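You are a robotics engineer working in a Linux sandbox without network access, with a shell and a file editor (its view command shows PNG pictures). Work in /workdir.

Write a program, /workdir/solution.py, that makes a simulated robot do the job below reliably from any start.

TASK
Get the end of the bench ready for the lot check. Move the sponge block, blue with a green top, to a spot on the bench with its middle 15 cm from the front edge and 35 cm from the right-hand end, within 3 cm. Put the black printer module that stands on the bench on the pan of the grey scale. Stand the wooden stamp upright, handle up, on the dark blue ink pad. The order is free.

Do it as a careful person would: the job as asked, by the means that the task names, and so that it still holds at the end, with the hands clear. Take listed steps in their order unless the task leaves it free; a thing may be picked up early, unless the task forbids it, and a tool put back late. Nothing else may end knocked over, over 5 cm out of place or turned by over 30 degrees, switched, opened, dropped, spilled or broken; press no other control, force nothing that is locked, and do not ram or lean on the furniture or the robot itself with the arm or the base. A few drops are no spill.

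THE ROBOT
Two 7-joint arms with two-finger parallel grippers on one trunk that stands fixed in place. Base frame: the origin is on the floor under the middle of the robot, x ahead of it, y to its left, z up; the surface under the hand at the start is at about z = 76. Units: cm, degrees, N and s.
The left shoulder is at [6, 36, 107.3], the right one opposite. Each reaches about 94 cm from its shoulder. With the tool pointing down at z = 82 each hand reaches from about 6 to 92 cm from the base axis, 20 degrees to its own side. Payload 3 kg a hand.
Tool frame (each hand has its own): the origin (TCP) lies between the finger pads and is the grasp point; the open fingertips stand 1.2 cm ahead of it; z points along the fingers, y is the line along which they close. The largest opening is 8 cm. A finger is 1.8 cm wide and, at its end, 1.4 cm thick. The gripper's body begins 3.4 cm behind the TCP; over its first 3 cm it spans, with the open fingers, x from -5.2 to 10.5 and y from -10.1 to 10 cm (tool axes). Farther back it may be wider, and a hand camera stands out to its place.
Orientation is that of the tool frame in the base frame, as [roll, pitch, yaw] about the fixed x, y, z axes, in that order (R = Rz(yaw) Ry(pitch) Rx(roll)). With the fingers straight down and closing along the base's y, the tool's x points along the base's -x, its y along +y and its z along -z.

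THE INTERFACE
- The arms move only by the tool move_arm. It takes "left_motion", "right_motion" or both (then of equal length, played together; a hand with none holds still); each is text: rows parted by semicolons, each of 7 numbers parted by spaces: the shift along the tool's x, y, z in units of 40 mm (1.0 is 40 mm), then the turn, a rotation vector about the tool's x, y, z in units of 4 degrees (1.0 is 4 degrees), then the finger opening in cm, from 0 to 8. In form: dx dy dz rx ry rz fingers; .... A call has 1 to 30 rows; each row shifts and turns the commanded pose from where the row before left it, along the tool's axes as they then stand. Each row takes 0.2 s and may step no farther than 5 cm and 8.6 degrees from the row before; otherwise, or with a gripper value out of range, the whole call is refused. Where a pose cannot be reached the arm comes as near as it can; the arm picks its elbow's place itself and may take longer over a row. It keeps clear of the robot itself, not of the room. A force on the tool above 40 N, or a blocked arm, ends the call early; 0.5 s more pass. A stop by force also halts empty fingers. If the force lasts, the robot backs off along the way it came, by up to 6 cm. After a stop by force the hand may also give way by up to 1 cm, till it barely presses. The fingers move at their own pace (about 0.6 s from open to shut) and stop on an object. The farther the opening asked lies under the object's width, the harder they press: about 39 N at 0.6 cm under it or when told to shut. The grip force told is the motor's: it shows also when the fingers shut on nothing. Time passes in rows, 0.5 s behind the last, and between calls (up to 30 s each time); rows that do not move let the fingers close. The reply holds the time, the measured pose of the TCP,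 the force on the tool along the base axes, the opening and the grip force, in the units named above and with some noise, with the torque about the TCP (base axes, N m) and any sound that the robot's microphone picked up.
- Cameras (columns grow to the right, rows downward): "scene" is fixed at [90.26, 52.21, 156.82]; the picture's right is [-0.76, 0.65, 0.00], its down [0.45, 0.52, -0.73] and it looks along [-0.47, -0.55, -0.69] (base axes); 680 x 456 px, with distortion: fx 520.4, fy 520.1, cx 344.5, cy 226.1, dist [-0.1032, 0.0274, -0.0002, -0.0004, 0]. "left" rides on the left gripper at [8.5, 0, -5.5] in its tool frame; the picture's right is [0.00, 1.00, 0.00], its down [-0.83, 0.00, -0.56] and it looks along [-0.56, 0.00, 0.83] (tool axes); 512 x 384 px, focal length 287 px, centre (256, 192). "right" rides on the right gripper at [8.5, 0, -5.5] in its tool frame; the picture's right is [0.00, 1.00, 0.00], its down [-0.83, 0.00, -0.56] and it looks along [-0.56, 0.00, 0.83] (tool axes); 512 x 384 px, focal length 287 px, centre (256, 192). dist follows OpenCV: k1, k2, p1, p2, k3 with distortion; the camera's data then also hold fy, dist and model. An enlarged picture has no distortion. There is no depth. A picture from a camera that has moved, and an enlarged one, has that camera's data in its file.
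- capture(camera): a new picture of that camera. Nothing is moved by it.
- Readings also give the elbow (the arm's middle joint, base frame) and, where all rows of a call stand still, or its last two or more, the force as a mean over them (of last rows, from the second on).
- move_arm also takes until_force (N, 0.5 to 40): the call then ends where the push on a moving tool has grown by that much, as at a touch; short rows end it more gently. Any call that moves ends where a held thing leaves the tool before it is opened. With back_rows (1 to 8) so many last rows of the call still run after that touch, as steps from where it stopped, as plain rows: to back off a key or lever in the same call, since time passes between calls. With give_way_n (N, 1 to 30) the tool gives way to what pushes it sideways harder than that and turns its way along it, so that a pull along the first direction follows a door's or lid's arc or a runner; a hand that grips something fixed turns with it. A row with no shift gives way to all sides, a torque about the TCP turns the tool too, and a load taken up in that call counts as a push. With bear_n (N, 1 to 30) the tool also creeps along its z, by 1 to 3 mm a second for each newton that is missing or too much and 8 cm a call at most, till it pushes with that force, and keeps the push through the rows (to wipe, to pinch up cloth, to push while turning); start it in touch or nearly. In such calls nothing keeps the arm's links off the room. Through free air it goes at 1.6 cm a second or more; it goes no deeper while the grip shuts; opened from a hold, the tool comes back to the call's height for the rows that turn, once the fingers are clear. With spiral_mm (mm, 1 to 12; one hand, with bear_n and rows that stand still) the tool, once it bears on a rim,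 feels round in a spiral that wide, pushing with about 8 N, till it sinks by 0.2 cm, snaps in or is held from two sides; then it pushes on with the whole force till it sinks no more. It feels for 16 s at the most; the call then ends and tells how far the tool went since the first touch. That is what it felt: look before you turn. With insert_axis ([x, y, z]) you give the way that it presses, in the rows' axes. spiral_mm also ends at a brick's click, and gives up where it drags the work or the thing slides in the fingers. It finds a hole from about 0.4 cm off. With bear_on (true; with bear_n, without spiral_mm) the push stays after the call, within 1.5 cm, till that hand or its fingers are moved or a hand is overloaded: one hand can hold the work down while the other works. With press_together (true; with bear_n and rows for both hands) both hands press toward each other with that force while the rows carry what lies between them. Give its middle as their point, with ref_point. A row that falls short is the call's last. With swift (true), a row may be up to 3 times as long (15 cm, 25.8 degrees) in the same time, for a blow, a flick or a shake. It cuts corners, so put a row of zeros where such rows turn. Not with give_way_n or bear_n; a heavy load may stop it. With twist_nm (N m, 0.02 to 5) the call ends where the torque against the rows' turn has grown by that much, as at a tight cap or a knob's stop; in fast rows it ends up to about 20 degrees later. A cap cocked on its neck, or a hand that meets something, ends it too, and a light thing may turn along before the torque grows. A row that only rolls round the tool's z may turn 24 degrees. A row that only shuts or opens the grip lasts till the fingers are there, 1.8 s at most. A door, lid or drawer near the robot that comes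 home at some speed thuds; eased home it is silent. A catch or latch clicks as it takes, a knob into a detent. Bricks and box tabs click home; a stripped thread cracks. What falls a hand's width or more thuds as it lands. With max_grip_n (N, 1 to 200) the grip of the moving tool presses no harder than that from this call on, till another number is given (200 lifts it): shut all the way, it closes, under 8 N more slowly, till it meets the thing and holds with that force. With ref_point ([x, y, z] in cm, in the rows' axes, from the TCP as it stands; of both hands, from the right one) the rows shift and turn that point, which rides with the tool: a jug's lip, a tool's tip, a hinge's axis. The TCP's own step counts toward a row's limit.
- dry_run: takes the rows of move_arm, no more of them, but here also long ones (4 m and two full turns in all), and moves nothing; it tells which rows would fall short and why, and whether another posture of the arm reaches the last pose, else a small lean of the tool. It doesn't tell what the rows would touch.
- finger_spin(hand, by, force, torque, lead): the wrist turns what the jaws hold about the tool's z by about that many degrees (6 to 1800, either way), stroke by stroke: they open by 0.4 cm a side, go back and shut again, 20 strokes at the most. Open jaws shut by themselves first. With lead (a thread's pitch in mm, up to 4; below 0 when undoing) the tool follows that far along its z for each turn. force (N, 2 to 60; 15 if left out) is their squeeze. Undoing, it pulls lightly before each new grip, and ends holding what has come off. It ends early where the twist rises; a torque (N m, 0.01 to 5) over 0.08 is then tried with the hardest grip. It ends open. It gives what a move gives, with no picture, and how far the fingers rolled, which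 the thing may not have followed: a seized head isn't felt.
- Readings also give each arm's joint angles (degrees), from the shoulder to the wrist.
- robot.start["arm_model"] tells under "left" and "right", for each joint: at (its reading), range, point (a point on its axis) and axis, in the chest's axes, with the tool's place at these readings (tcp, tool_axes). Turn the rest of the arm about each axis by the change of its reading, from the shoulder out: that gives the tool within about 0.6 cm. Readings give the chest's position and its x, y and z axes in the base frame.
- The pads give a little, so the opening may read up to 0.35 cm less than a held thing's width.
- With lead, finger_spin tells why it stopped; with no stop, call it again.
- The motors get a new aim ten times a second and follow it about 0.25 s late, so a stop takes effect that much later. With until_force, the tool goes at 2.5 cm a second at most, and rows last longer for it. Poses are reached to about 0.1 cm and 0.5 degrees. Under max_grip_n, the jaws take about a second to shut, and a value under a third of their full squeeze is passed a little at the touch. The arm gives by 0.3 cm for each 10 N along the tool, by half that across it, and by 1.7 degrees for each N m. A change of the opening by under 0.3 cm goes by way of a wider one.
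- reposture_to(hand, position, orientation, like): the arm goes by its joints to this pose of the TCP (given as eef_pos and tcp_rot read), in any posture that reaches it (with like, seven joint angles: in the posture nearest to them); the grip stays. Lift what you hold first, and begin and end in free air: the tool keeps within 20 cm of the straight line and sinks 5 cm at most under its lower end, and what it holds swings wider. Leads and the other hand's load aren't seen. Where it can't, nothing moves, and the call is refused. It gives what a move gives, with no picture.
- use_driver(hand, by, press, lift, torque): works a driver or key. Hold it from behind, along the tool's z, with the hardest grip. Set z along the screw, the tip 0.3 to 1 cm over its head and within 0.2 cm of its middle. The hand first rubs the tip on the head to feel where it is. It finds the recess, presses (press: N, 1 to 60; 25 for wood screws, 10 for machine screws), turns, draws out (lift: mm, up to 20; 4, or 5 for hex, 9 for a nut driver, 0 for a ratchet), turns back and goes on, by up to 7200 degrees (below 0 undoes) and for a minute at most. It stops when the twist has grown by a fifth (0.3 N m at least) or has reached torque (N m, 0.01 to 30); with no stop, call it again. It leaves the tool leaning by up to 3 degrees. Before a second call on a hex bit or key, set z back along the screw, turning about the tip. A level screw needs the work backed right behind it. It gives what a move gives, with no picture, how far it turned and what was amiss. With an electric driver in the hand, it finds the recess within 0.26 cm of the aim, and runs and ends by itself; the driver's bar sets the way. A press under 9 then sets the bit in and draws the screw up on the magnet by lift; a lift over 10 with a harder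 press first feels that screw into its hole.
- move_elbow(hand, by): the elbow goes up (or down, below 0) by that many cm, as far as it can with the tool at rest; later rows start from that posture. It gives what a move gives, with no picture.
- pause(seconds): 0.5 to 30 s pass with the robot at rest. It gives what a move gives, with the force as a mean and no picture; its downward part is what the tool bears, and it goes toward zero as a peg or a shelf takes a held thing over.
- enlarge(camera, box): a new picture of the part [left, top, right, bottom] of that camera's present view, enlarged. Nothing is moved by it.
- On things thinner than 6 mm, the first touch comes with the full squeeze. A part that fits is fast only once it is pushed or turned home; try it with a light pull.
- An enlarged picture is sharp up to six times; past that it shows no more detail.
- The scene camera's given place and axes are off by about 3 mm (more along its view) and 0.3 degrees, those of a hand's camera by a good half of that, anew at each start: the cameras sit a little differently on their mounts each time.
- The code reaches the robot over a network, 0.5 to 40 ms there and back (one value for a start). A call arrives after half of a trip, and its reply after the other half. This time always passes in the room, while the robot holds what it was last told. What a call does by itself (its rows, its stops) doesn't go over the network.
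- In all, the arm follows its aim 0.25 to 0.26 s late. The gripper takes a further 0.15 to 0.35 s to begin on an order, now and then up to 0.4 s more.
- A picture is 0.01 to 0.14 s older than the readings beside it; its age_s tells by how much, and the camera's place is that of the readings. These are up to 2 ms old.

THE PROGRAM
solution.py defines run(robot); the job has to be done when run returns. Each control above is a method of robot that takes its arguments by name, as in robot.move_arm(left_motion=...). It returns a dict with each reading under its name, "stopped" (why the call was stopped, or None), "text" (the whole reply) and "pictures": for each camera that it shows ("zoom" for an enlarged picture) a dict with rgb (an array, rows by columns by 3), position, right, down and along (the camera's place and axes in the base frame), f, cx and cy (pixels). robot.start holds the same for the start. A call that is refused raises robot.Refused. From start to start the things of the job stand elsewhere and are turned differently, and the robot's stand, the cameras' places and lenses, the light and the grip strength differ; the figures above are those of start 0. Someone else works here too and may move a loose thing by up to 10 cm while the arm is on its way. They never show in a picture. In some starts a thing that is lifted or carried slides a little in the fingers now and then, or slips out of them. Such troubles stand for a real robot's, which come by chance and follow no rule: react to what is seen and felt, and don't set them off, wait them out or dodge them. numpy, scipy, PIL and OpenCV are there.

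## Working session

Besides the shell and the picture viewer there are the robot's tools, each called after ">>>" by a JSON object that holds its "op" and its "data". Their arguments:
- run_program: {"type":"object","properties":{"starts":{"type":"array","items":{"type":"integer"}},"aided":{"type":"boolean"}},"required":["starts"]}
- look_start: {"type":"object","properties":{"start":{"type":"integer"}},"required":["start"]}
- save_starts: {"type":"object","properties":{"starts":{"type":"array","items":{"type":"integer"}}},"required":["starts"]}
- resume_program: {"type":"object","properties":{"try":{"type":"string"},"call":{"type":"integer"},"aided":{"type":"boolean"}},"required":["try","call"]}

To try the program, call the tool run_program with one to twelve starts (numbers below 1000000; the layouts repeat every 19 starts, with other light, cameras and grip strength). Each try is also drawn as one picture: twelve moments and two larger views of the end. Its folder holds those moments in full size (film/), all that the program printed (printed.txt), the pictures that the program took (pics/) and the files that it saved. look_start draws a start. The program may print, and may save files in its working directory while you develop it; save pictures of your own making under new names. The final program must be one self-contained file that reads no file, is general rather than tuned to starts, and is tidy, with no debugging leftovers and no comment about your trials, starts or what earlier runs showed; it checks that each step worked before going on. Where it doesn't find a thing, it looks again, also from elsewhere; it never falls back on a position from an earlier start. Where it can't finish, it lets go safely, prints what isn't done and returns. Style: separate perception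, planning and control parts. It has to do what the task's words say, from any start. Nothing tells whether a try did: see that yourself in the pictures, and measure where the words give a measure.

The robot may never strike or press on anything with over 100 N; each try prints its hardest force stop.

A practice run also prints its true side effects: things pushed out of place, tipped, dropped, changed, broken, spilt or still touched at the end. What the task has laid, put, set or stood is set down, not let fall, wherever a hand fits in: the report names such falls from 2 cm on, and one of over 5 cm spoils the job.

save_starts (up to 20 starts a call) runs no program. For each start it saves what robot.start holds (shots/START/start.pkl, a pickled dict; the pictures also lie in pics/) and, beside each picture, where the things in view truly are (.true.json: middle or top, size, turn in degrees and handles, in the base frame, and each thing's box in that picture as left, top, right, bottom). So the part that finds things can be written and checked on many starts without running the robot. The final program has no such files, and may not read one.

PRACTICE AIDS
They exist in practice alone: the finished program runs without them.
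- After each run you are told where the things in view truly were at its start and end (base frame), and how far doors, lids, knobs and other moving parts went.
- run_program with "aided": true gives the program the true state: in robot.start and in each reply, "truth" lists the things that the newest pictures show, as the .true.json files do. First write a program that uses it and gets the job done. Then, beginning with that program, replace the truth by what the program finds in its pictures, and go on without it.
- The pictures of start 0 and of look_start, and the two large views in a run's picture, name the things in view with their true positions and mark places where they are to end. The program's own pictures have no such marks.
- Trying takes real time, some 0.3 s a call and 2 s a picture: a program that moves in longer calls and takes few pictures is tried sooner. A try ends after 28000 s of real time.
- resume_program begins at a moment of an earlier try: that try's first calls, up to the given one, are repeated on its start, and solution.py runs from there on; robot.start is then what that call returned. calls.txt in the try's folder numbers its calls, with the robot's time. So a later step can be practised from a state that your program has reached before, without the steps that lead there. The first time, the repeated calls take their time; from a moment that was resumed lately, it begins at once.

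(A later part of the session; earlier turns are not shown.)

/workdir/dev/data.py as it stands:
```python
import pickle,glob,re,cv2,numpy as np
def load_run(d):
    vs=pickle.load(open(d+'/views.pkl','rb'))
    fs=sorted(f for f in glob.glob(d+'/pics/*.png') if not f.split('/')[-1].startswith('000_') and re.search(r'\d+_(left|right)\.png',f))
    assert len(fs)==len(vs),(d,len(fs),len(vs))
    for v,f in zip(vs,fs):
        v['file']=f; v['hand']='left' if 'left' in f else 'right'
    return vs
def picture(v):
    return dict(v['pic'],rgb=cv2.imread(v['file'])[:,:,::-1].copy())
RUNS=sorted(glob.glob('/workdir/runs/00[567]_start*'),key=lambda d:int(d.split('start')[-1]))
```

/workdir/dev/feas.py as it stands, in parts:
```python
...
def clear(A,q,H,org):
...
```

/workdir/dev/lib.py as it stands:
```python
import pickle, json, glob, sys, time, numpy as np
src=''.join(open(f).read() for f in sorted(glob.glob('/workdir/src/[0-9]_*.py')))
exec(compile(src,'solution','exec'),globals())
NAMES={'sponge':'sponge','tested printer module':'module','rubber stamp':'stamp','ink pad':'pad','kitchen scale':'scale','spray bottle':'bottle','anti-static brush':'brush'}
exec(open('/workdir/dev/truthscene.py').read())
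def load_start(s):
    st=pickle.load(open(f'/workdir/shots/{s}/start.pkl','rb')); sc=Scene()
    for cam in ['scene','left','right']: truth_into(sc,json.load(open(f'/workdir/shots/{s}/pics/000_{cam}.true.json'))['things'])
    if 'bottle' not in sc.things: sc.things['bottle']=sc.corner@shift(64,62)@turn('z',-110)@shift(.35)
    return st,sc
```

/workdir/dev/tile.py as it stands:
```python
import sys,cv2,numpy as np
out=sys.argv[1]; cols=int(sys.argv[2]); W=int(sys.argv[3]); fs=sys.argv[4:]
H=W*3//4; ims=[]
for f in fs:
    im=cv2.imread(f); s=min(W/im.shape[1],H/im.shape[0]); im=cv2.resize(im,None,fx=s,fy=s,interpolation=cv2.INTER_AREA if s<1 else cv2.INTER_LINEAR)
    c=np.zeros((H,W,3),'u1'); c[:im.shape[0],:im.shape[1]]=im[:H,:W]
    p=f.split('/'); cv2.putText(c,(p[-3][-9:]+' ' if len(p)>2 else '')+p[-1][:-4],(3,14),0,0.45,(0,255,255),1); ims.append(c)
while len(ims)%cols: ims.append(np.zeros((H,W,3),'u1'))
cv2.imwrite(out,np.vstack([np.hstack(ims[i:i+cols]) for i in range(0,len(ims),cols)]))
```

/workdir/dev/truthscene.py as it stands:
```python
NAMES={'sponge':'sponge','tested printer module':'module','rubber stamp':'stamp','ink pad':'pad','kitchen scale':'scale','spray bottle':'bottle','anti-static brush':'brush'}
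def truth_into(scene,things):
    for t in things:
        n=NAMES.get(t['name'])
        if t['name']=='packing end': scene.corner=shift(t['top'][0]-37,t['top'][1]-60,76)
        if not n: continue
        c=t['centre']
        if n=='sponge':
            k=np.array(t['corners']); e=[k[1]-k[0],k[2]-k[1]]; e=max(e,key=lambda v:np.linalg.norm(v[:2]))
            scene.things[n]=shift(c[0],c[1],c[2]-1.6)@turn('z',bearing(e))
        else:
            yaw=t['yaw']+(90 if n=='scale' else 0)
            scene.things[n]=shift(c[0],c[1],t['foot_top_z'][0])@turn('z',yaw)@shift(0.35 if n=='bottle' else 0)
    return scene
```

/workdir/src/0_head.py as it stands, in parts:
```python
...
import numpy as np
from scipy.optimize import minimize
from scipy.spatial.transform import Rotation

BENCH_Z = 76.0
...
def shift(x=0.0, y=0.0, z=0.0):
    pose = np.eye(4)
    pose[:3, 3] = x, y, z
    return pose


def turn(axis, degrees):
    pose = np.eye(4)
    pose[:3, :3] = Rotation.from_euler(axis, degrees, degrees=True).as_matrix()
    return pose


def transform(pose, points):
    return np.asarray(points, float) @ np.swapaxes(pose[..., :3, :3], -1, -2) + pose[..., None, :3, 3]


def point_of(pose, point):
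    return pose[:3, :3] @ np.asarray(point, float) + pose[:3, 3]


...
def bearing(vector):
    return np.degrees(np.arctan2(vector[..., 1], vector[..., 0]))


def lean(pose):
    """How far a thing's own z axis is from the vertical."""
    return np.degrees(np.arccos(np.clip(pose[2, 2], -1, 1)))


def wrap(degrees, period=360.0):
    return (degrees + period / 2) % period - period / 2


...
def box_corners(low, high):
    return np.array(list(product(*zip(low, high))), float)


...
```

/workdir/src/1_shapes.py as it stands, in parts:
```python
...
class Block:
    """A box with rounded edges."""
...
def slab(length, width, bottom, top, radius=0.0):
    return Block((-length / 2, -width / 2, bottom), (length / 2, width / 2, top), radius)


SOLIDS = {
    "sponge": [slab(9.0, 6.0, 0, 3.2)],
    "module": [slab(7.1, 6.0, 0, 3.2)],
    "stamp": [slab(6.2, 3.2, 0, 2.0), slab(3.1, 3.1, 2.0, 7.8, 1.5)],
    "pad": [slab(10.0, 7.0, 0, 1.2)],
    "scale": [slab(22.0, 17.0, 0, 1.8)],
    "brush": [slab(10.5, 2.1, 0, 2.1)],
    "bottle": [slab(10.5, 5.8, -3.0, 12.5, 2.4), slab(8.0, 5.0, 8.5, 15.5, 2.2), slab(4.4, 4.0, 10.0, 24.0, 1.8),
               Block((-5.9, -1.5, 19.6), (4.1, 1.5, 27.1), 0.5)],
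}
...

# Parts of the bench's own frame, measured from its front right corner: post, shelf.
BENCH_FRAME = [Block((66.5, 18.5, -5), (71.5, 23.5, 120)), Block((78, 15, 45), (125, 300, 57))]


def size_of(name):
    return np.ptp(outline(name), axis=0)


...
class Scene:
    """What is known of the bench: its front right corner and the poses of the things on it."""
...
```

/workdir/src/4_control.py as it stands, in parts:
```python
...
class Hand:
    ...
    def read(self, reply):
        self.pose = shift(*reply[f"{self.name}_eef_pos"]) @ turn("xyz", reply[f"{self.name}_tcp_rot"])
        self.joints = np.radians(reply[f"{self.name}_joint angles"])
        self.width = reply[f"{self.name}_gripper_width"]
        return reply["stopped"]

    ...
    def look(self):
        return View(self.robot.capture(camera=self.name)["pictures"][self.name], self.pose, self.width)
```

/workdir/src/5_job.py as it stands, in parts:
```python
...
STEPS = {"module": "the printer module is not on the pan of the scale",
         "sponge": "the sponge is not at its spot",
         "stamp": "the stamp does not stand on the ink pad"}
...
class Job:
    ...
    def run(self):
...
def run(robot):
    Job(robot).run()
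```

View /workdir/dev/t.png

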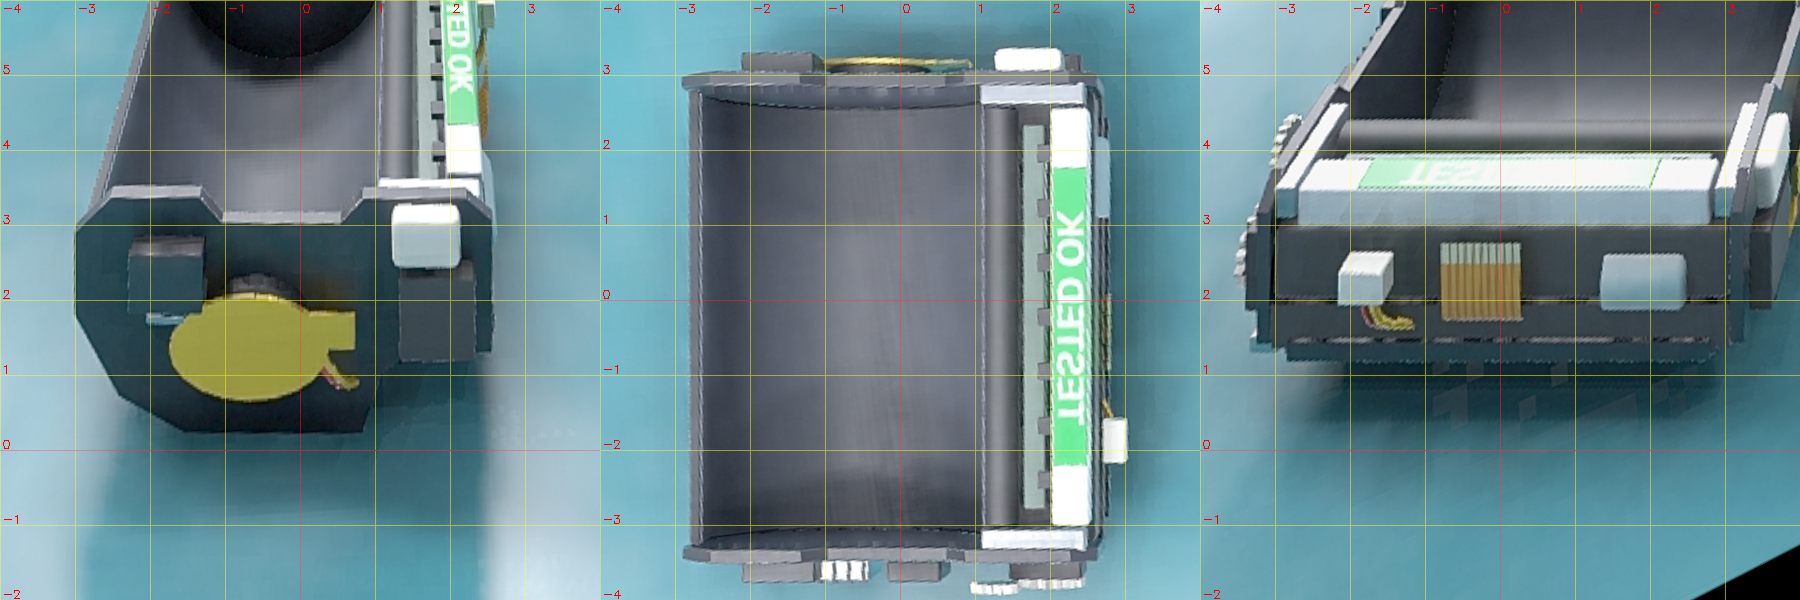

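```bash
cd /workdir; python - <<'E'
import sys; sys.path.insert(0,'dev')
from lib import *
import collections
others=collections.defaultdict(set)
for s in range(19):
    st,sc=load_start(s); c=sc.corner[:3,3]
    print(s,c[:2],{n:((p[:2,3]-c[:2]).round().astype(int).tolist(),int(bearing(p[:3,0]))) for n,p in sc.things.items() if n not in('bottle','brush')})
    for cam in ['scene','left','right']:
        for t in json.load(open(f'shots/{s}/pics/000_{cam}.true.json'))['things']:
            if NAMES.get(t['name']) in('sponge','module','stamp','pad'): continue
            p=np.array(t.get('centre',t.get('top',[0,0,0])))-c
            others[t['name']].add((tuple(p.round().astype(int).tolist()),str(t.get('size')),t.get('yaw')))
for k,v in others.items(): print(k,list(v)[:4])
E
```

```text
0 [ 18. -50.] {'sponge': ([27, 77], 146), 'module': ([16, 56], -152), 'stamp': ([57, 32], -121), 'pad': ([64, 41], 175), 'scale': ([39, 15], 0)}
1 [ 28. -45.] {'sponge': ([50, 74], 92), 'module': ([16, 48], -39), 'stamp': ([57, 32], -58), 'pad': ([36, 35], 152), 'scale': ([39, 15], 0)}
2 [ 28. -40.] {'sponge': ([27, 59], -174), 'module': ([14, 67], -6), 'stamp': ([56, 41], 109), 'pad': ([27, 37], -88), 'scale': ([39, 15], 0)}
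3 [ 28. -40.] {'sponge': ([32, 62], -126), 'module': ([32, 49], -109), 'stamp': ([63, 44], 22), 'pad': ([46, 37], -169), 'scale': ([39, 15], 0)}
4 [ 18. -50.] {'sponge': ([42, 70], 117), 'module': ([25, 71], 136), 'stamp': ([62, 51], -19), 'pad': ([50, 30], 175), 'scale': ([39, 15], 0)}
5 [ 28. -40.] {'sponge': ([30, 48], 110), 'module': ([10, 46], 19), 'stamp': ([58, 42], -109), 'pad': ([40, 33], -19), 'scale': ([39, 15], 0)}
6 [ 33. -35.] {'sponge': ([39, 61], -119), 'module': ([12, 54], -162), 'stamp': ([54, 30], -119), 'pad': ([29, 34], -79), 'scale': ([39, 15], 0)}
7 [ 18. -40.] {'sponge': ([46, 72], -145), 'module': ([18, 65], -80), 'stamp': ([66, 32], 91), 'pad': ([56, 38], -177), 'scale': ([39, 15], 0)}
8 [ 18. -40.] {'sponge': ([38, 74], -122), 'module': ([41, 62], -77), 'stamp': ([63, 38], -134), 'pad': ([29, 33], 126), 'scale': ([39, 15], 0)}
9 [ 23. -35.] {'sponge': ([37, 80], 99), 'module': ([21, 61], 10), 'stamp': ([48, 37], -89), 'pad': ([26, 49], 55), 'scale': ([39, 15], 0)}
10 [ 28. -35.] {'sponge': ([21, 60], 105), 'module': ([11, 47], 164), 'stamp': ([54, 31], 64), 'pad': ([40, 36], 5), 'scale': ([39, 15], 0)}
11 [ 18. -40.] {'sponge': ([32, 79], 170), 'module': ([31, 56], -72), 'stamp': ([59, 31], -175), 'pad': ([30, 37], 73), 'scale': ([39, 15], 0)}
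12 [ 28. -40.] {'sponge': ([30, 74], 161), 'module': ([20, 62], 49), 'stamp': ([63, 50], -169), 'pad': ([32, 38], 95), 'scale': ([39, 15], 0)}
13 [ 23. -40.] {'sponge': ([27, 62], 89), 'module': ([23, 74], 66), 'stamp': ([60, 30], 71), 'pad': ([39, 36], 136), 'scale': ([39, 15], 0)}
14 [ 28. -40.] {'sponge': ([39, 64], -165), 'module': ([27, 64], 103), 'stamp': ([57, 41], -159), 'pad': ([30, 32], 51), 'scale': ([39, 15], 0)}
15 [ 28. -35.] {'sponge': ([46, 63], -132), 'module': ([10, 51], -168), 'stamp': ([45, 30], 34), 'pad': ([30, 38], 29), 'scale': ([39, 15], 0)}
16 [ 18. -40.] {'sponge': ([46, 64], -122), 'module': ([27, 34], -173), 'stamp': ([64, 52], -12), 'pad': ([42, 31], -95), 'scale': ([39, 15], 0)}
17 [ 28. -40.] {'sponge': ([22, 72], 171), 'module': ([11, 54], 42), 'stamp': ([33, 32], 7), 'pad': ([29, 42], -88), 'scale': ([39, 15], 0)}
18 [ 28. -35.] {'sponge': ([36, 69], 111), 'module': ([31, 47], 24), 'stamp': ([58, 35], 28), 'pad': ([42, 33], 140), 'scale': ([39, 15], 0)}
packing end [((37, 60, 0), '[60.0, 56.0]', -90.0)]
kitchen scale pan [((41, 15, 2), '[14.6, 14.0]', -90.0)]
kitchen scale [((39, 15, 1), '[17.0, 22.0, 1.8]', -90.0)]
kitchen scale tare button [((30, 10, 2), 'None', None)]
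lot card [((45, 48, 0), '[10.5, 14.8, 0.1]', -86.0)]
spray bottle trigger [((65, 65, 22), 'None', None)]
spray bottle [((64, 62, 14), '[11.1, 5.8, 27.0]', -110.0)]
anti-static brush [((50, 82, 1), '[10.5, 2.0, 2.1]', -10.0)]
emergency stop button [((56, 102, 8), 'None', None)]
reject bin [((36, 101, 3), '[17.0, 12.5, 5.5]', -90.0)]
```

```bash
cd /workdir; python - <<'E'
import sys,subprocess; sys.path.insert(0,'dev')
from data import *
fs=[]
for s in ['006_start12','006_start3','007_start25','007_start29']:
    fs+=[v['file'] for v in load_run('runs/'+s)[:4]]
subprocess.run(['python','dev/tile.py','dev/t.png','4','480']+fs)
E
```

```text
(no output)
```

View /workdir/dev/t.png

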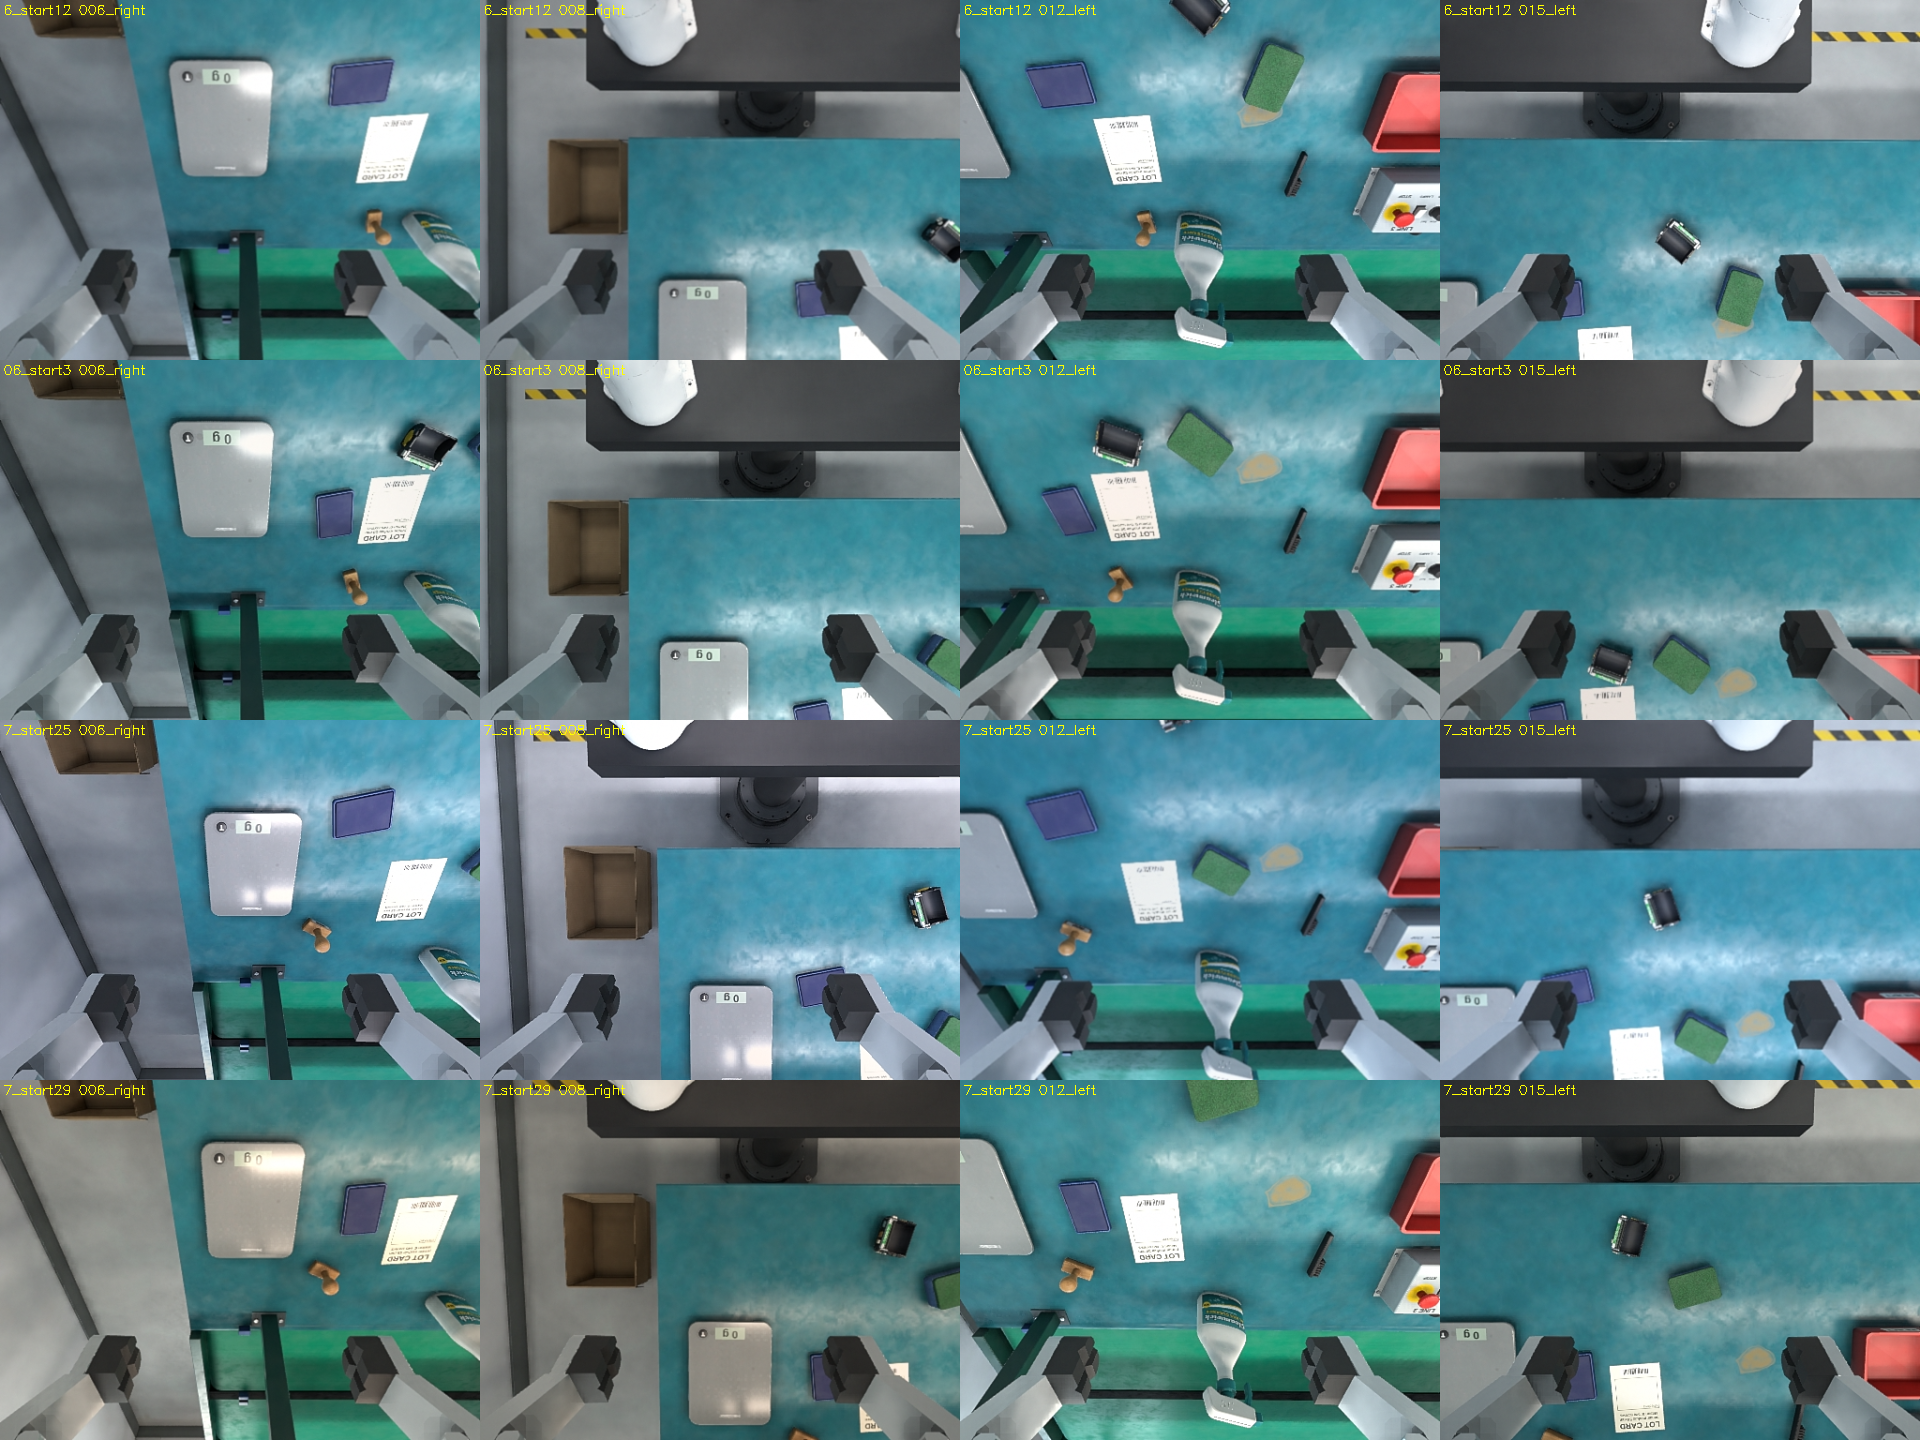

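```bash
cd /workdir; python - <<'E'
import sys; sys.path.insert(0,'dev')
from data import *
import pickle
print({tuple(sorted(v['pic'])) for d in RUNS for v in load_run(d)})
print(sorted({(float(v['pic']['f']),v['pic']['cx'],v['pic']['cy']) for d in RUNS for v in load_run(d)[:4]}))
for s in range(19):
    st=pickle.load(open(f'shots/{s}/start.pkl','rb')); print(s,[(k,round(p['f'],1),p['rgb'].shape[:2],'dist' in p) for k,p in st['pictures'].items()],st['left_eef_pos'],st['right_eef_pos'],st['left_tcp_rot'],st['chest position'])
E
```

```text
{('age_s', 'along', 'cx', 'cy', 'down', 'f', 'position', 'right')}
[(287.2, 256.0, 192.0)]
0 [('scene', 520.4, (456, 680), True), ('right', 287.2, (384, 512), False), ('left', 287.2, (384, 512), False)] [47.83, 8.12, 106.24] [60.47, -30.61, 103.1] [-180.0, 0.0, -180.0] [0.01, 0.0, 107.31]
1 [('scene', 420.0, (456, 680), True), ('right', 287.2, (384, 512), False), ('left', 287.2, (384, 512), False)] [66.38, 14.85, 102.04] [55.99, -32.0, 97.72] [-180.0, 0.0, 180.0] [0.01, -0.01, 107.3]
2 [('scene', 555.3, (456, 680), True), ('right', 287.2, (384, 512), False), ('left', 287.2, (384, 512), False)] [51.68, 20.86, 96.91] [66.11, -20.75, 98.85] [-180.0, 0.0, -180.0] [0.01, 0.01, 107.29]
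3 [('scene', 555.3, (456, 680), True), ('right', 287.2, (384, 512), False), ('left', 287.2, (384, 512), False)] [49.05, 26.38, 104.98] [54.89, -19.27, 96.97] [-180.0, 0.0, -180.0] [-0.02, 0.0, 107.31]
4 [('scene', 471.9, (456, 680), True), ('right', 287.2, (384, 512), False), ('left', 287.2, (384, 512), False)] [58.62, 21.0, 106.05] [48.33, -23.2, 106.38] [-180.0, 0.0, -180.0] [0.0, 0.0, 107.31]
5 [('scene', 408.4, (456, 680), True), ('right', 287.2, (384, 512), False), ('left', 287.2, (384, 512), False)] [49.51, 20.92, 107.18] [60.36, -28.38, 98.83] [-180.0, 0.0, -180.0] [-0.01, 0.03, 107.32]
6 [('scene', 440.1, (456, 680), True), ('right', 287.2, (384, 512), False), ('left', 287.2, (384, 512), False)] [35.33, 66.04, 101.92] [61.46, -24.02, 97.04] [-180.0, 0.0, 180.0] [-0.03, -0.01, 107.29]
7 [('scene', 435.8, (456, 680), True), ('right', 287.2, (384, 512), False), ('left', 287.2, (384, 512), False)] [48.72, 22.95, 105.57] [47.94, -20.77, 97.68] [-180.0, 0.0, 180.0] [0.01, 0.01, 107.3]
8 [('scene', 555.3, (456, 680), True), ('right', 287.2, (384, 512), False), ('left', 287.2, (384, 512), False)] [55.2, 22.79, 99.22] [61.38, -17.72, 106.72] [180.0, 0.0, -180.0] [0.01, -0.01, 107.28]
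9 [('scene', 389.1, (456, 680), True), ('right', 287.2, (384, 512), False), ('left', 287.2, (384, 512), False)] [58.54, 34.77, 105.24] [68.63, -12.15, 98.64] [-180.0, 0.0, -180.0] [-0.02, 0.0, 107.29]
10 [('scene', 405.3, (456, 680), True), ('right', 287.2, (384, 512), False), ('left', 287.2, (384, 512), False)] [63.98, 28.11, 101.76] [48.28, -22.48, 105.93] [-180.0, 0.0, 180.0] [-0.01, 0.0, 107.31]
11 [('scene', 476.3, (456, 680), True), ('right', 287.2, (384, 512), False), ('left', 287.2, (384, 512), False)] [54.44, 26.43, 103.0] [57.52, -25.8, 106.57] [-180.0, 0.0, 180.0] [0.01, -0.0, 107.28]
12 [('scene', 555.3, (456, 680), True), ('right', 287.2, (384, 512), False), ('left', 287.2, (384, 512), False)] [59.94, 32.94, 105.91] [63.61, -25.06, 104.44] [-180.0, 0.0, -180.0] [0.01, -0.01, 107.29]
13 [('scene', 443.8, (456, 680), True), ('right', 287.2, (384, 512), False), ('left', 287.2, (384, 512), False)] [55.24, 31.45, 101.6] [57.95, -27.82, 97.79] [180.0, 0.0, -180.0] [0.02, -0.01, 107.31]
14 [('scene', 429.9, (456, 680), True), ('right', 287.2, (384, 512), False), ('left', 287.2, (384, 512), False)] [53.04, 29.06, 97.58] [55.94, -19.4, 107.78] [180.0, 0.0, 180.0] [-0.0, 0.01, 107.3]
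15 [('scene', 433.1, (456, 680), True), ('right', 287.2, (384, 512), False), ('left', 287.2, (384, 512), False)] [59.15, 29.45, 97.64] [48.71, -16.39, 101.19] [-180.0, 0.0, 180.0] [-0.0, -0.01, 107.32]
16 [('scene', 380.1, (456, 680), True), ('right', 287.2, (384, 512), False), ('left', 287.2, (384, 512), False)] [63.81, 19.51, 107.36] [63.04, -24.21, 103.08] [-180.0, 0.0, 180.0] [-0.01, -0.0, 107.3]
17 [('scene', 433.1, (456, 680), True), ('right', 287.2, (384, 512), False), ('left', 287.2, (384, 512), False)] [51.04, 27.68, 102.38] [51.02, -17.05, 105.76] [-180.0, 0.0, 180.0] [0.01, -0.0, 107.31]
18 [('scene', 493.0, (456, 680), True), ('right', 287.2, (384, 512), False), ('left', 287.2, (384, 512), False)] [52.06, 24.07, 98.52] [52.6, -13.73, 104.29] [-180.0, 0.0, 180.0] [-0.01, -0.02, 107.3]
```

```bash
cd /workdir; python - <<'E'
import re
s=open('src/0_head.py').read()
s=s.replace("from scipy.optimize import minimize\n","")
open('src/0_head.py','w').write(s)
s=open('src/1_shapes.py').read()
s=s.replace('''    "brush": [slab(10.5, 2.1, 0, 2.1)],
''','''    "brush": [slab(10.5, 2.1, 0, 2.1)],
    "bin": [slab(17.0, 12.5, 0, 5.5)],
''')
s=s.replace('''# Parts of the bench's own frame, measured from its front right corner: post, shelf.
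BENCH_FRAME = [Block((66.5, 18.5, -5), (71.5, 23.5, 120)), Block((78, 15, 45), (125, 300, 57))]
''','''# Parts of the bench itself, measured from its front right corner: post, shelf, control box.
BENCH_FRAME = [Block((66.5, 18.5, -5), (71.5, 23.5, 120)), Block((78, 15, 45), (125, 300, 57)),
               Block((48, 95, -5), (64, 125, 10))]
''')
open('src/1_shapes.py','w').write(s)
E
cat > src/2_see.py <<'E'


# ======================================================================================
# Perception. Each thing's known shape is fitted to the pixels of its colours in all views.
# ======================================================================================

# A pixel's shade is log(red / green), log(blue / green) and log(green / the bench's green),
# with the camera's colour cast taken out. A colour is a range of each.
BENCH_SHADE = (-0.82, 0.13)
SHADE_BLUR = (0.06, 0.04, 0.12)
COLOURS = {
    "teal": ((-1.3, -0.3), (0.0, 0.22), (-9, 9)),
    "green": ((-0.75, -0.15), (-0.6, -0.11), (-1.6, 0.4)),
    "blue": ((-0.75, -0.1), (0.24, 0.7), (-2.0, 0.3)),
    "violet": ((-0.36, 0.2), (0.23, 0.7), (-1.6, 0.4)),
    "wood": ((0.04, 0.6), (-0.8, -0.12), (-1.8, 0.7)),
    "red": ((0.35, 9), (-0.25, 0.3), (-9, 9)),
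    "yellow": ((-0.2, 0.4), (-9, -0.4), (-9, 9)),
    "black": ((-0.38, 0.25), (-0.1, 0.3), (-9, -0.2)),
    "grey": ((-0.24, 0.14), (-0.14, 0.16), (-0.45, 9)),
    "white": ((-0.3, 0.14), (-0.14, 0.16), (0.0, 9)),
    "pale green": ((-0.25, -0.04), (-0.15, -0.01), (0.0, 9)),
    "bright green": ((-1.6, -0.15), (-0.9, -0.03), (-0.5, 9)),
}
MIN_QUALITY = 0.3
WORK_AREA = (2, 2), (74, 110)  # from the bench's front right corner


def box(length, width, bottom, top, x=0.0, y=0.0):
    return box_corners((x - length / 2, y - width / 2, bottom), (x + length / 2, y + width / 2, top))


def turned(*rings):
    """Points on a round or oval body, from (height, half length, half width) of its rings."""
    angles = np.linspace(0, 2 * np.pi, 12, endpoint=False)
    return np.array([(a * np.cos(angle), b * np.sin(angle), z) for z, a, b in rings for angle in angles])


@dataclass(frozen=True)
class Part:
    """Convex pieces that show some colours. A mark is a small part that tells front from back."""
    colours: tuple
    pieces: list
    weight: float = 1.0


@dataclass(frozen=True)
class Look:
    body: Part
    marks: tuple = ()
    attitudes: tuple = (np.eye(4),)  # the ways it can rest, upright first


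MODULE_PROFILE = ((-1.5, 0), (0.85, 0), (2.6, 1.05), (2.6, 2.7), (2.3, 3.15), (-2.45, 3.15), (-2.95, 2.65),
                  (-2.95, 1.55), (-2.4, 0.5))
LOOKS = {
    "scale": Look(Part(("grey",), [np.vstack([box(22, 14, 0.5, 1.8), box(19, 17, 0.5, 1.8)])]),
                  (Part(("pale green",), [box(2.6, 6.0, 1.8, 1.8, x=-8.6)]),)),
    "pad": Look(Part(("violet",), [box(10, 7, 0, 1.2)])),
    "module": Look(Part(("black", "yellow", "bright green"),
                        [np.array([(x, y, z) for x in (-3.35, 3.35) for y, z in MODULE_PROFILE])]),
                   (Part(("bright green", "white"), [box(5.6, 0.5, 3.15, 3.15, y=2.3)], 3.0),),
                   tuple(turn("x", roll) for roll in (0, 27, -31, 90, -90))),
    "sponge": Look(Part(("green", "blue"), [box(9, 6, 0, 3.2)]), (), (np.eye(4), turn("x", 90))),
    "stamp": Look(Part(("wood",), [box(6.2, 3.2, 0.3, 2.0), turned((2.0, 0.85, 0.85), (4.2, 0.75, 0.75)),
                                   turned(*((z, r, r) for z, r in ((4.0, 0.75), (5.5, 1.45), (6.2, 1.55), (7.0, 1.4),
                                                                   (7.5, 0.95), (7.8, 0.3))))]),
                  (), (np.eye(4), turn("x", 90), turn("y", 106))),
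    "bin": Look(Part(("red",), [box(17, 12.5, 0, 5.5)])),
    "brush": Look(Part(("black",), [box(10.5, 1.8, 0, 1.8)])),
    "bottle": Look(Part(("grey",), [turned((10, 5.2, 2.9), (12, 4.5, 2.6), (14, 3.3, 2.3), (16, 2.2, 1.9)),
                                    turned((16, 2.2, 1.9), (18, 1.4, 1.4), (20, 1.4, 1.4)),
                                    box(8.8, 2.8, 22.5, 26.5, x=-0.4)])),
}
BYSTANDERS = ("bin", "brush", "bottle")


def shades_of(rgb):
    red, green, blue = np.moveaxis(np.log(np.asarray(rgb, np.float32) + 8), -1, 0)
    shades = np.stack([red - green, blue - green, green])
    bench = shades[:, (shades[0] < -0.45) & (np.abs(shades[1] - BENCH_SHADE[1]) < 0.14) & (green > 4)]
    if bench.shape[1] < 2000:
        return shades - np.float32((0, 0, np.median(green)))[:, None, None]
    cast = np.clip(np.percentile(bench[0], 25) - BENCH_SHADE[0], -0.08, 0.1), np.median(bench[1]) - BENCH_SHADE[1]
    return shades - np.float32((*cast, np.median(bench[2])))[:, None, None]


class View:
    """A hand camera's picture, less what the gripper and its load cover."""

    def __init__(self, picture, tool, opening, load=None):
        self.origin = np.array(picture["position"], float)
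        self.axes = np.array([picture["right"], picture["down"], picture["along"]], float)
        self.focal, self.centre = picture["f"], np.array([picture["cx"], picture["cy"]])
        self.shades = shades_of(picture["rgb"])
        self.clear = np.ones(self.shades.shape[1:], np.float32)
        self.cache = {}
        for side in (-1, 1):
            finger = np.vstack([box(2.0, 1.7, -0.6, 1.3, y=side * (opening / 2 + 0.75)),
                                box(2.6, 3.2, -3.4, -3.4, y=side * (opening / 2 + 1.6))])
            self.hide([transform(tool, finger)])
        if load:
            self.hide([transform(tool @ load.pose, 1.15 * box_corners(b.low, b.high)) for b in SOLIDS[load.name]])

    def project(self, points):
        """Pixels of points; those behind the camera land far outside the picture."""
        seen = (points - self.origin) @ self.axes.T
        return self.centre + self.focal * seen[..., :2] / np.maximum(seen[..., 2:], 0.5)

    def silhouette(self, pieces, margin=0):
        """The window of the picture that convex pieces cover, and their mask in it."""
        outlines = [self.project(piece) for piece in pieces]
        every, limit = np.concatenate(outlines), self.clear.shape[::-1]
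        low = np.clip(every.min(axis=0) - margin, 0, limit).astype(int)
        high = np.clip(every.max(axis=0) + margin + 2, 0, limit).astype(int)
        mask = np.zeros((high - low)[::-1], np.uint8)
        for pixels in outlines if mask.size else ():
            cv2.fillConvexPoly(mask, cv2.convexHull(((pixels - low) * 16).astype(np.int32)), 1, shift=4)
        return (slice(low[1], high[1]), slice(low[0], high[0])), mask

    def hide(self, pieces):
        window, mask = self.silhouette(pieces, margin=3)
        if mask.size:
            self.clear[window] *= 1 - cv2.dilate(mask, np.ones((5, 5), np.uint8))
            self.cache.clear()

    def likeness(self, colour):
        """0 to 1 for each pixel."""
        inside = [np.minimum(shade - low, high - shade) / blur
                  for shade, (low, high), blur in zip(self.shades, COLOURS[colour], SHADE_BLUR)]
        return np.clip(0.5 + np.minimum.reduce(inside) / 2, 0, 1)

    def evidence(self, colours):
        """For each pixel: 1 in these colours, -1 on the bare bench, a little under 0 on anything else."""
        if colours not in self.cache:
            own = np.maximum.reduce([self.likeness(colour) for colour in colours])
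            against = 0.35 + 0.65 * self.likeness("teal")
            self.cache[colours] = (own - (1 - own) * against) * self.clear
        return self.cache[colours]

    def sample(self, image, points):
        pixels = self.project(points).astype(np.float32)
        return cv2.remap(image, pixels[..., 0], pixels[..., 1], cv2.INTER_LINEAR)


def overhead(views, colours, points):
    """The evidence for some colours at a grid of points, as a mean over the views that show them."""
    total = sum(view.sample(view.evidence(colours), points) for view in views)
    return total / np.maximum(sum(view.sample(view.clear, points) for view in views), 1)


def grid_of(low, high, spacing):
    x, y = np.meshgrid(*(np.arange(a, b, spacing) for a, b in zip(low, high)), indexing="ij")
    return np.stack([x, y, np.zeros_like(x)], axis=-1)


def find_corner(views):
    """The bench's front right corner: the tip of the quarter plane that holds the most bench."""
    spacing, best = 0.15, (0.0, None)
    grid = grid_of((4, -70), (62, 12), spacing)
    for angle in np.arange(-4, 4.1, 0.5):
        frame = shift(z=BENCH_Z) @ turn("z", angle)
        bench = overhead(views, ("teal",), transform(frame, grid))
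        held = bench[::-1, ::-1].cumsum(axis=0).cumsum(axis=1)[::-1, ::-1]
        tip = np.unravel_index(held.argmax(), held.shape)
        if held[tip] > best[0]:
            best = held[tip], frame @ shift(*grid[tip] - (spacing / 2, spacing / 2, 0))
    corner = best[1]
    if corner is not None:
        for low, high, sign in (((1, 1), (4, 25), 1), ((1, 1), (20, 4), 1), ((-4, 1), (-1, 25), -1),
                                ((1, -4), (20, -1), -1)):
            if sign * overhead(views, ("teal",), transform(corner, grid_of(low, high, 0.5))).mean() < 0.2:
                return None
    return corner


class Finder:
    """Fits one thing to some views. A place is (x, y) of the thing's middle and its turn."""

    def __init__(self, views, scene, name):
        self.views, self.scene, self.name, self.look = views, scene, name, LOOKS[name]
        self.middle = np.array((0, 0, size_of(name)[2] / 2))
        self.points = np.vstack([*self.look.body.pieces, (0, 0, 0)])

    def ground(self, x, y):
        """The height of what lies under a spot."""
        for support in ("scale", "pad") if self.name in STEPS else ():
            if support in self.scene.things:
                top = SOLIDS[support][0].high
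                if (np.abs(point_of(np.linalg.inv(self.scene.things[support]), (x, y, 0))[:2]) < top[:2]).all():
                    return BENCH_Z + top[2]
        return BENCH_Z

    def pose_at(self, place, attitude):
        cos, sin = np.cos(np.radians(place[2])), np.sin(np.radians(place[2]))
        pose = np.array([(cos, -sin, 0, 0), (sin, cos, 0, 0), (0, 0, 1, 0), (0, 0, 0, 1)]) @ attitude
        pose[:2, 3] = place[:2] - pose[:2, :3] @ self.middle
        pose[2, 3] = self.ground(*place[:2]) - (self.points @ pose[2, :3]).min()
        return pose

    def score(self, pose):
        total = 0.0
        for part in (self.look.body, *self.look.marks):
            pieces = [transform(pose, piece) for piece in part.pieces]
            for view in self.views:
                window, mask = view.silhouette(pieces)
                if mask.size:
                    total += part.weight * np.vdot(view.evidence(part.colours)[window], mask.astype(np.float32))
        return total

    def quality(self, pose):
        """1 if the thing's colours fill its outline and stop there; 0 if too little of it is in view."""
        pieces = [transform(pose, piece) for piece in self.look.body.pieces]
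        total = area = shown = 0.0
        for view in self.views:
            whole = cv2.contourArea(cv2.convexHull(view.project(np.vstack(pieces)).astype(np.float32)))
            rim = int(np.clip(np.sqrt(whole) / 8, 2, 20))
            window, mask = view.silhouette(pieces, margin=rim)
            if mask.any():
                around = cv2.dilate(mask, np.ones((2 * rim + 1,) * 2, np.uint8)) - mask
                evidence = view.evidence(self.look.body.colours)[window]
                total += (evidence * mask).sum() - (np.maximum(evidence, 0) * around).sum()
                area += (view.clear[window] * mask).sum()
                shown += (view.clear[window] * mask).sum() / whole
        return total / area if shown > 0.2 else 0.0

    def refine(self, place, attitude, step, last):
        """Climb from a place in ever smaller steps; returns the score, the place and the attitude."""
        moves = np.vstack([np.diag((1, 1, 14.0)), -np.diag((1, 1, 14.0))])
        best = self.score(self.pose_at(place, attitude))
        while step >= last:
            before = best
            for move in moves:
                score = self.score(self.pose_at(place + step * move, attitude))
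                if score > best:
                    best, place = score, place + step * move
            step *= 1.0 if best > before else 0.5
        return best, place, attitude

    def spots(self, count):
        """The spots on the bench where the thing's colours are thickest."""
        grid = transform(self.scene.corner, grid_of(*WORK_AREA, 1.0))
        heights = [piece[:, 2].mean() for piece in self.look.body.pieces]
        colour = sum(overhead(self.views, self.look.body.colours, grid + (0, 0, height)) for height in heights)
        colour = cv2.GaussianBlur(np.maximum(colour, 0) / len(heights), (0, 0), size_of(self.name)[1] / 3)
        peaks = (colour == cv2.dilate(colour, np.ones((9, 9), np.uint8))) & (colour > 0.1)
        return grid[peaks][np.argsort(-colour[peaks])[:count], :2]

    def fit_at(self, spot):
        """The best pose near a spot, over all turns and ways to rest."""
        fits = []
        for attitude in self.look.attitudes:
            places = [np.array((*spot, yaw)) for yaw in range(0, 360, 30)]
            places.sort(key=lambda place: -self.score(self.pose_at(place, attitude)))
            starts = [*places[:2], *(place + (0, 0, 180) for place in places[:2])]
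            _, place, _ = max((self.refine(place, attitude, 1.0, 0.25) for place in starts), key=lambda fit: fit[0])
            fits.append(self.refine(place, attitude, 0.2, 0.04))
        self.fits = fits
        _, place, attitude = max(fits, key=lambda fit: fit[0] * (1.03 if fit[2] is self.look.attitudes[0] else 1))
        return self.pose_at(place, attitude)

    def search(self):
        """The thing's pose, wherever it is on the bench, or None."""
        best, least = None, MIN_QUALITY
        for spot in self.spots(4):
            pose = self.fit_at(spot)
            quality = self.quality(pose)
            if quality > least:
                best, least = pose, quality
            if least > 0.6:
                break
        return best


def read_scene(views):
    """The bench's corner and all things that the views show."""
    scene = Scene(find_corner(views))
    for name in LOOKS if scene.corner is not None else ():
        if name == BYSTANDERS[0]:
            for view, (other, pose) in product(views, scene.things.items()):
                view.hide([transform(pose, piece) for piece in LOOKS[other].body.pieces])
        pose = Finder(views, scene, name).search()
        if pose is not None:
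            scene.things[name] = pose
    return scene
E
cat > dev/show.py <<'E'
import cv2,numpy as np
def draw(view,rgb,things,scale=1):
    im=np.ascontiguousarray(rgb[:,:,::-1]); im=(im*(0.6+0.4*view.clear[...,None])).astype('u1')
    if scale!=1: im=cv2.resize(im,None,fx=scale,fy=scale)
    for n,p in things.items():
        for part in (LOOKS[n].body,*LOOKS[n].marks):
            for piece in part.pieces:
                uv=(view.project(transform(p,piece))+.5)*scale-.5
                cv2.polylines(im,[cv2.convexHull((uv*16).astype('i4'))],True,(0,0,255) if part is LOOKS[n].body else (255,0,255),1,cv2.LINE_AA,4)
    return im
def mont(ims,cols,out='/workdir/dev/t.png'):
    ims=list(ims)
    while len(ims)%cols: ims.append(ims[0]*0)
    cv2.imwrite(out,np.vstack([np.hstack(ims[i:i+cols]) for i in range(0,len(ims),cols)]))
def mk(v,load=None): return View(picture(v),v['tool'],v['width'],load)
def truth_of(vs):
    T={}
    for v in vs:
        for t in v['truth']:
            if t['name'] in NAMES: T[NAMES[t['name']]]=t
            if t['name']=='packing end': T['corner']=t
    return T
def err(n,p,t):
    c=point_of(p,(0,0,size_of(n)[2]/2))
    if n=='sponge':
        k=np.array(t['corners']); e=[k[1]-k[0],k[2]-k[1]]; yaw=bearing(max(e,key=lambda v:np.linalg.norm(v[:2])))
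    else: yaw=t['yaw']+(90 if n=='scale' else 0)
    d=c-t['centre']
    return np.r_[d,wrap(bearing(p[:3,0])-yaw,360 if n in('module','scale') else 180),lean(p)-(t.get('tilt') or 0)]
E
cat >> dev/lib.py <<'E'
from data import *
exec(open('/workdir/dev/show.py').read())
E
python - <<'E'
import sys; sys.path.insert(0,'dev')
from lib import *
ims=[]
for d in ['runs/006_start12','runs/007_start29','runs/007_start25']:
    vs=load_run(d)[:4]; views=[mk(v) for v in vs]; t=time.time(); sc=read_scene(views); print(time.time()-t, sc.corner[:2,3].round(2), bearing(sc.corner[:3,0]),list(sc.things))
    T=truth_of(vs)
    for n,p in sc.things.items():
        if n in T: print('  ',n,err(n,p,T[n]).round(2))
    ims+=[draw(mk(v),picture(v)['rgb'],sc.things) for v in vs]
mont(ims,4)
E
```

```text
2.541550636291504 [ 28.83 -42.07] 4.0 ['scale', 'pad', 'module', 'sponge', 'stamp', 'bin', 'brush', 'bottle']
   scale [-0.04 -0.33  0.    0.    0.  ]
   pad [-0.2  -0.34  0.    1.3   0.  ]
   module [ 10.03  11.99   0.51 -63.7   27.  ]
   sponge [-0.05 -0.35  0.    0.13  0.  ]
   stamp [ 0.04 -0.33  0.    3.    0.  ]
2.1558587551116943 [ 29.05 -36.64] 4.0 ['scale', 'pad', 'module', 'sponge', 'stamp', 'bin', 'brush', 'bottle']
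   scale [-0.02  0.15  0.    0.    0.  ]
   pad [ 0.01  0.01  0.   -1.5   0.  ]
   module [ 10.84  11.94   0.   122.     0.  ]
   sponge [0.16 0.04 0.   0.41 0.  ]
   stamp [ 0.19  0.18  0.   -5.4   0.  ]
1.769428014755249 [ 34.02 -36.74] 4.0 ['scale', 'pad', 'module', 'sponge', 'stamp', 'bin', 'brush', 'bottle']
   scale [-0.05 -0.    0.    0.    0.  ]
   pad [ 0.13 -0.28  0.   -0.5   0.  ]
   module [  27.56    8.51    0.   -138.      0.  ]
   sponge [ 0.11 -0.14  0.   -0.57  0.  ]
   stamp [-0.02 -0.12  0.   -7.    0.  ]
```

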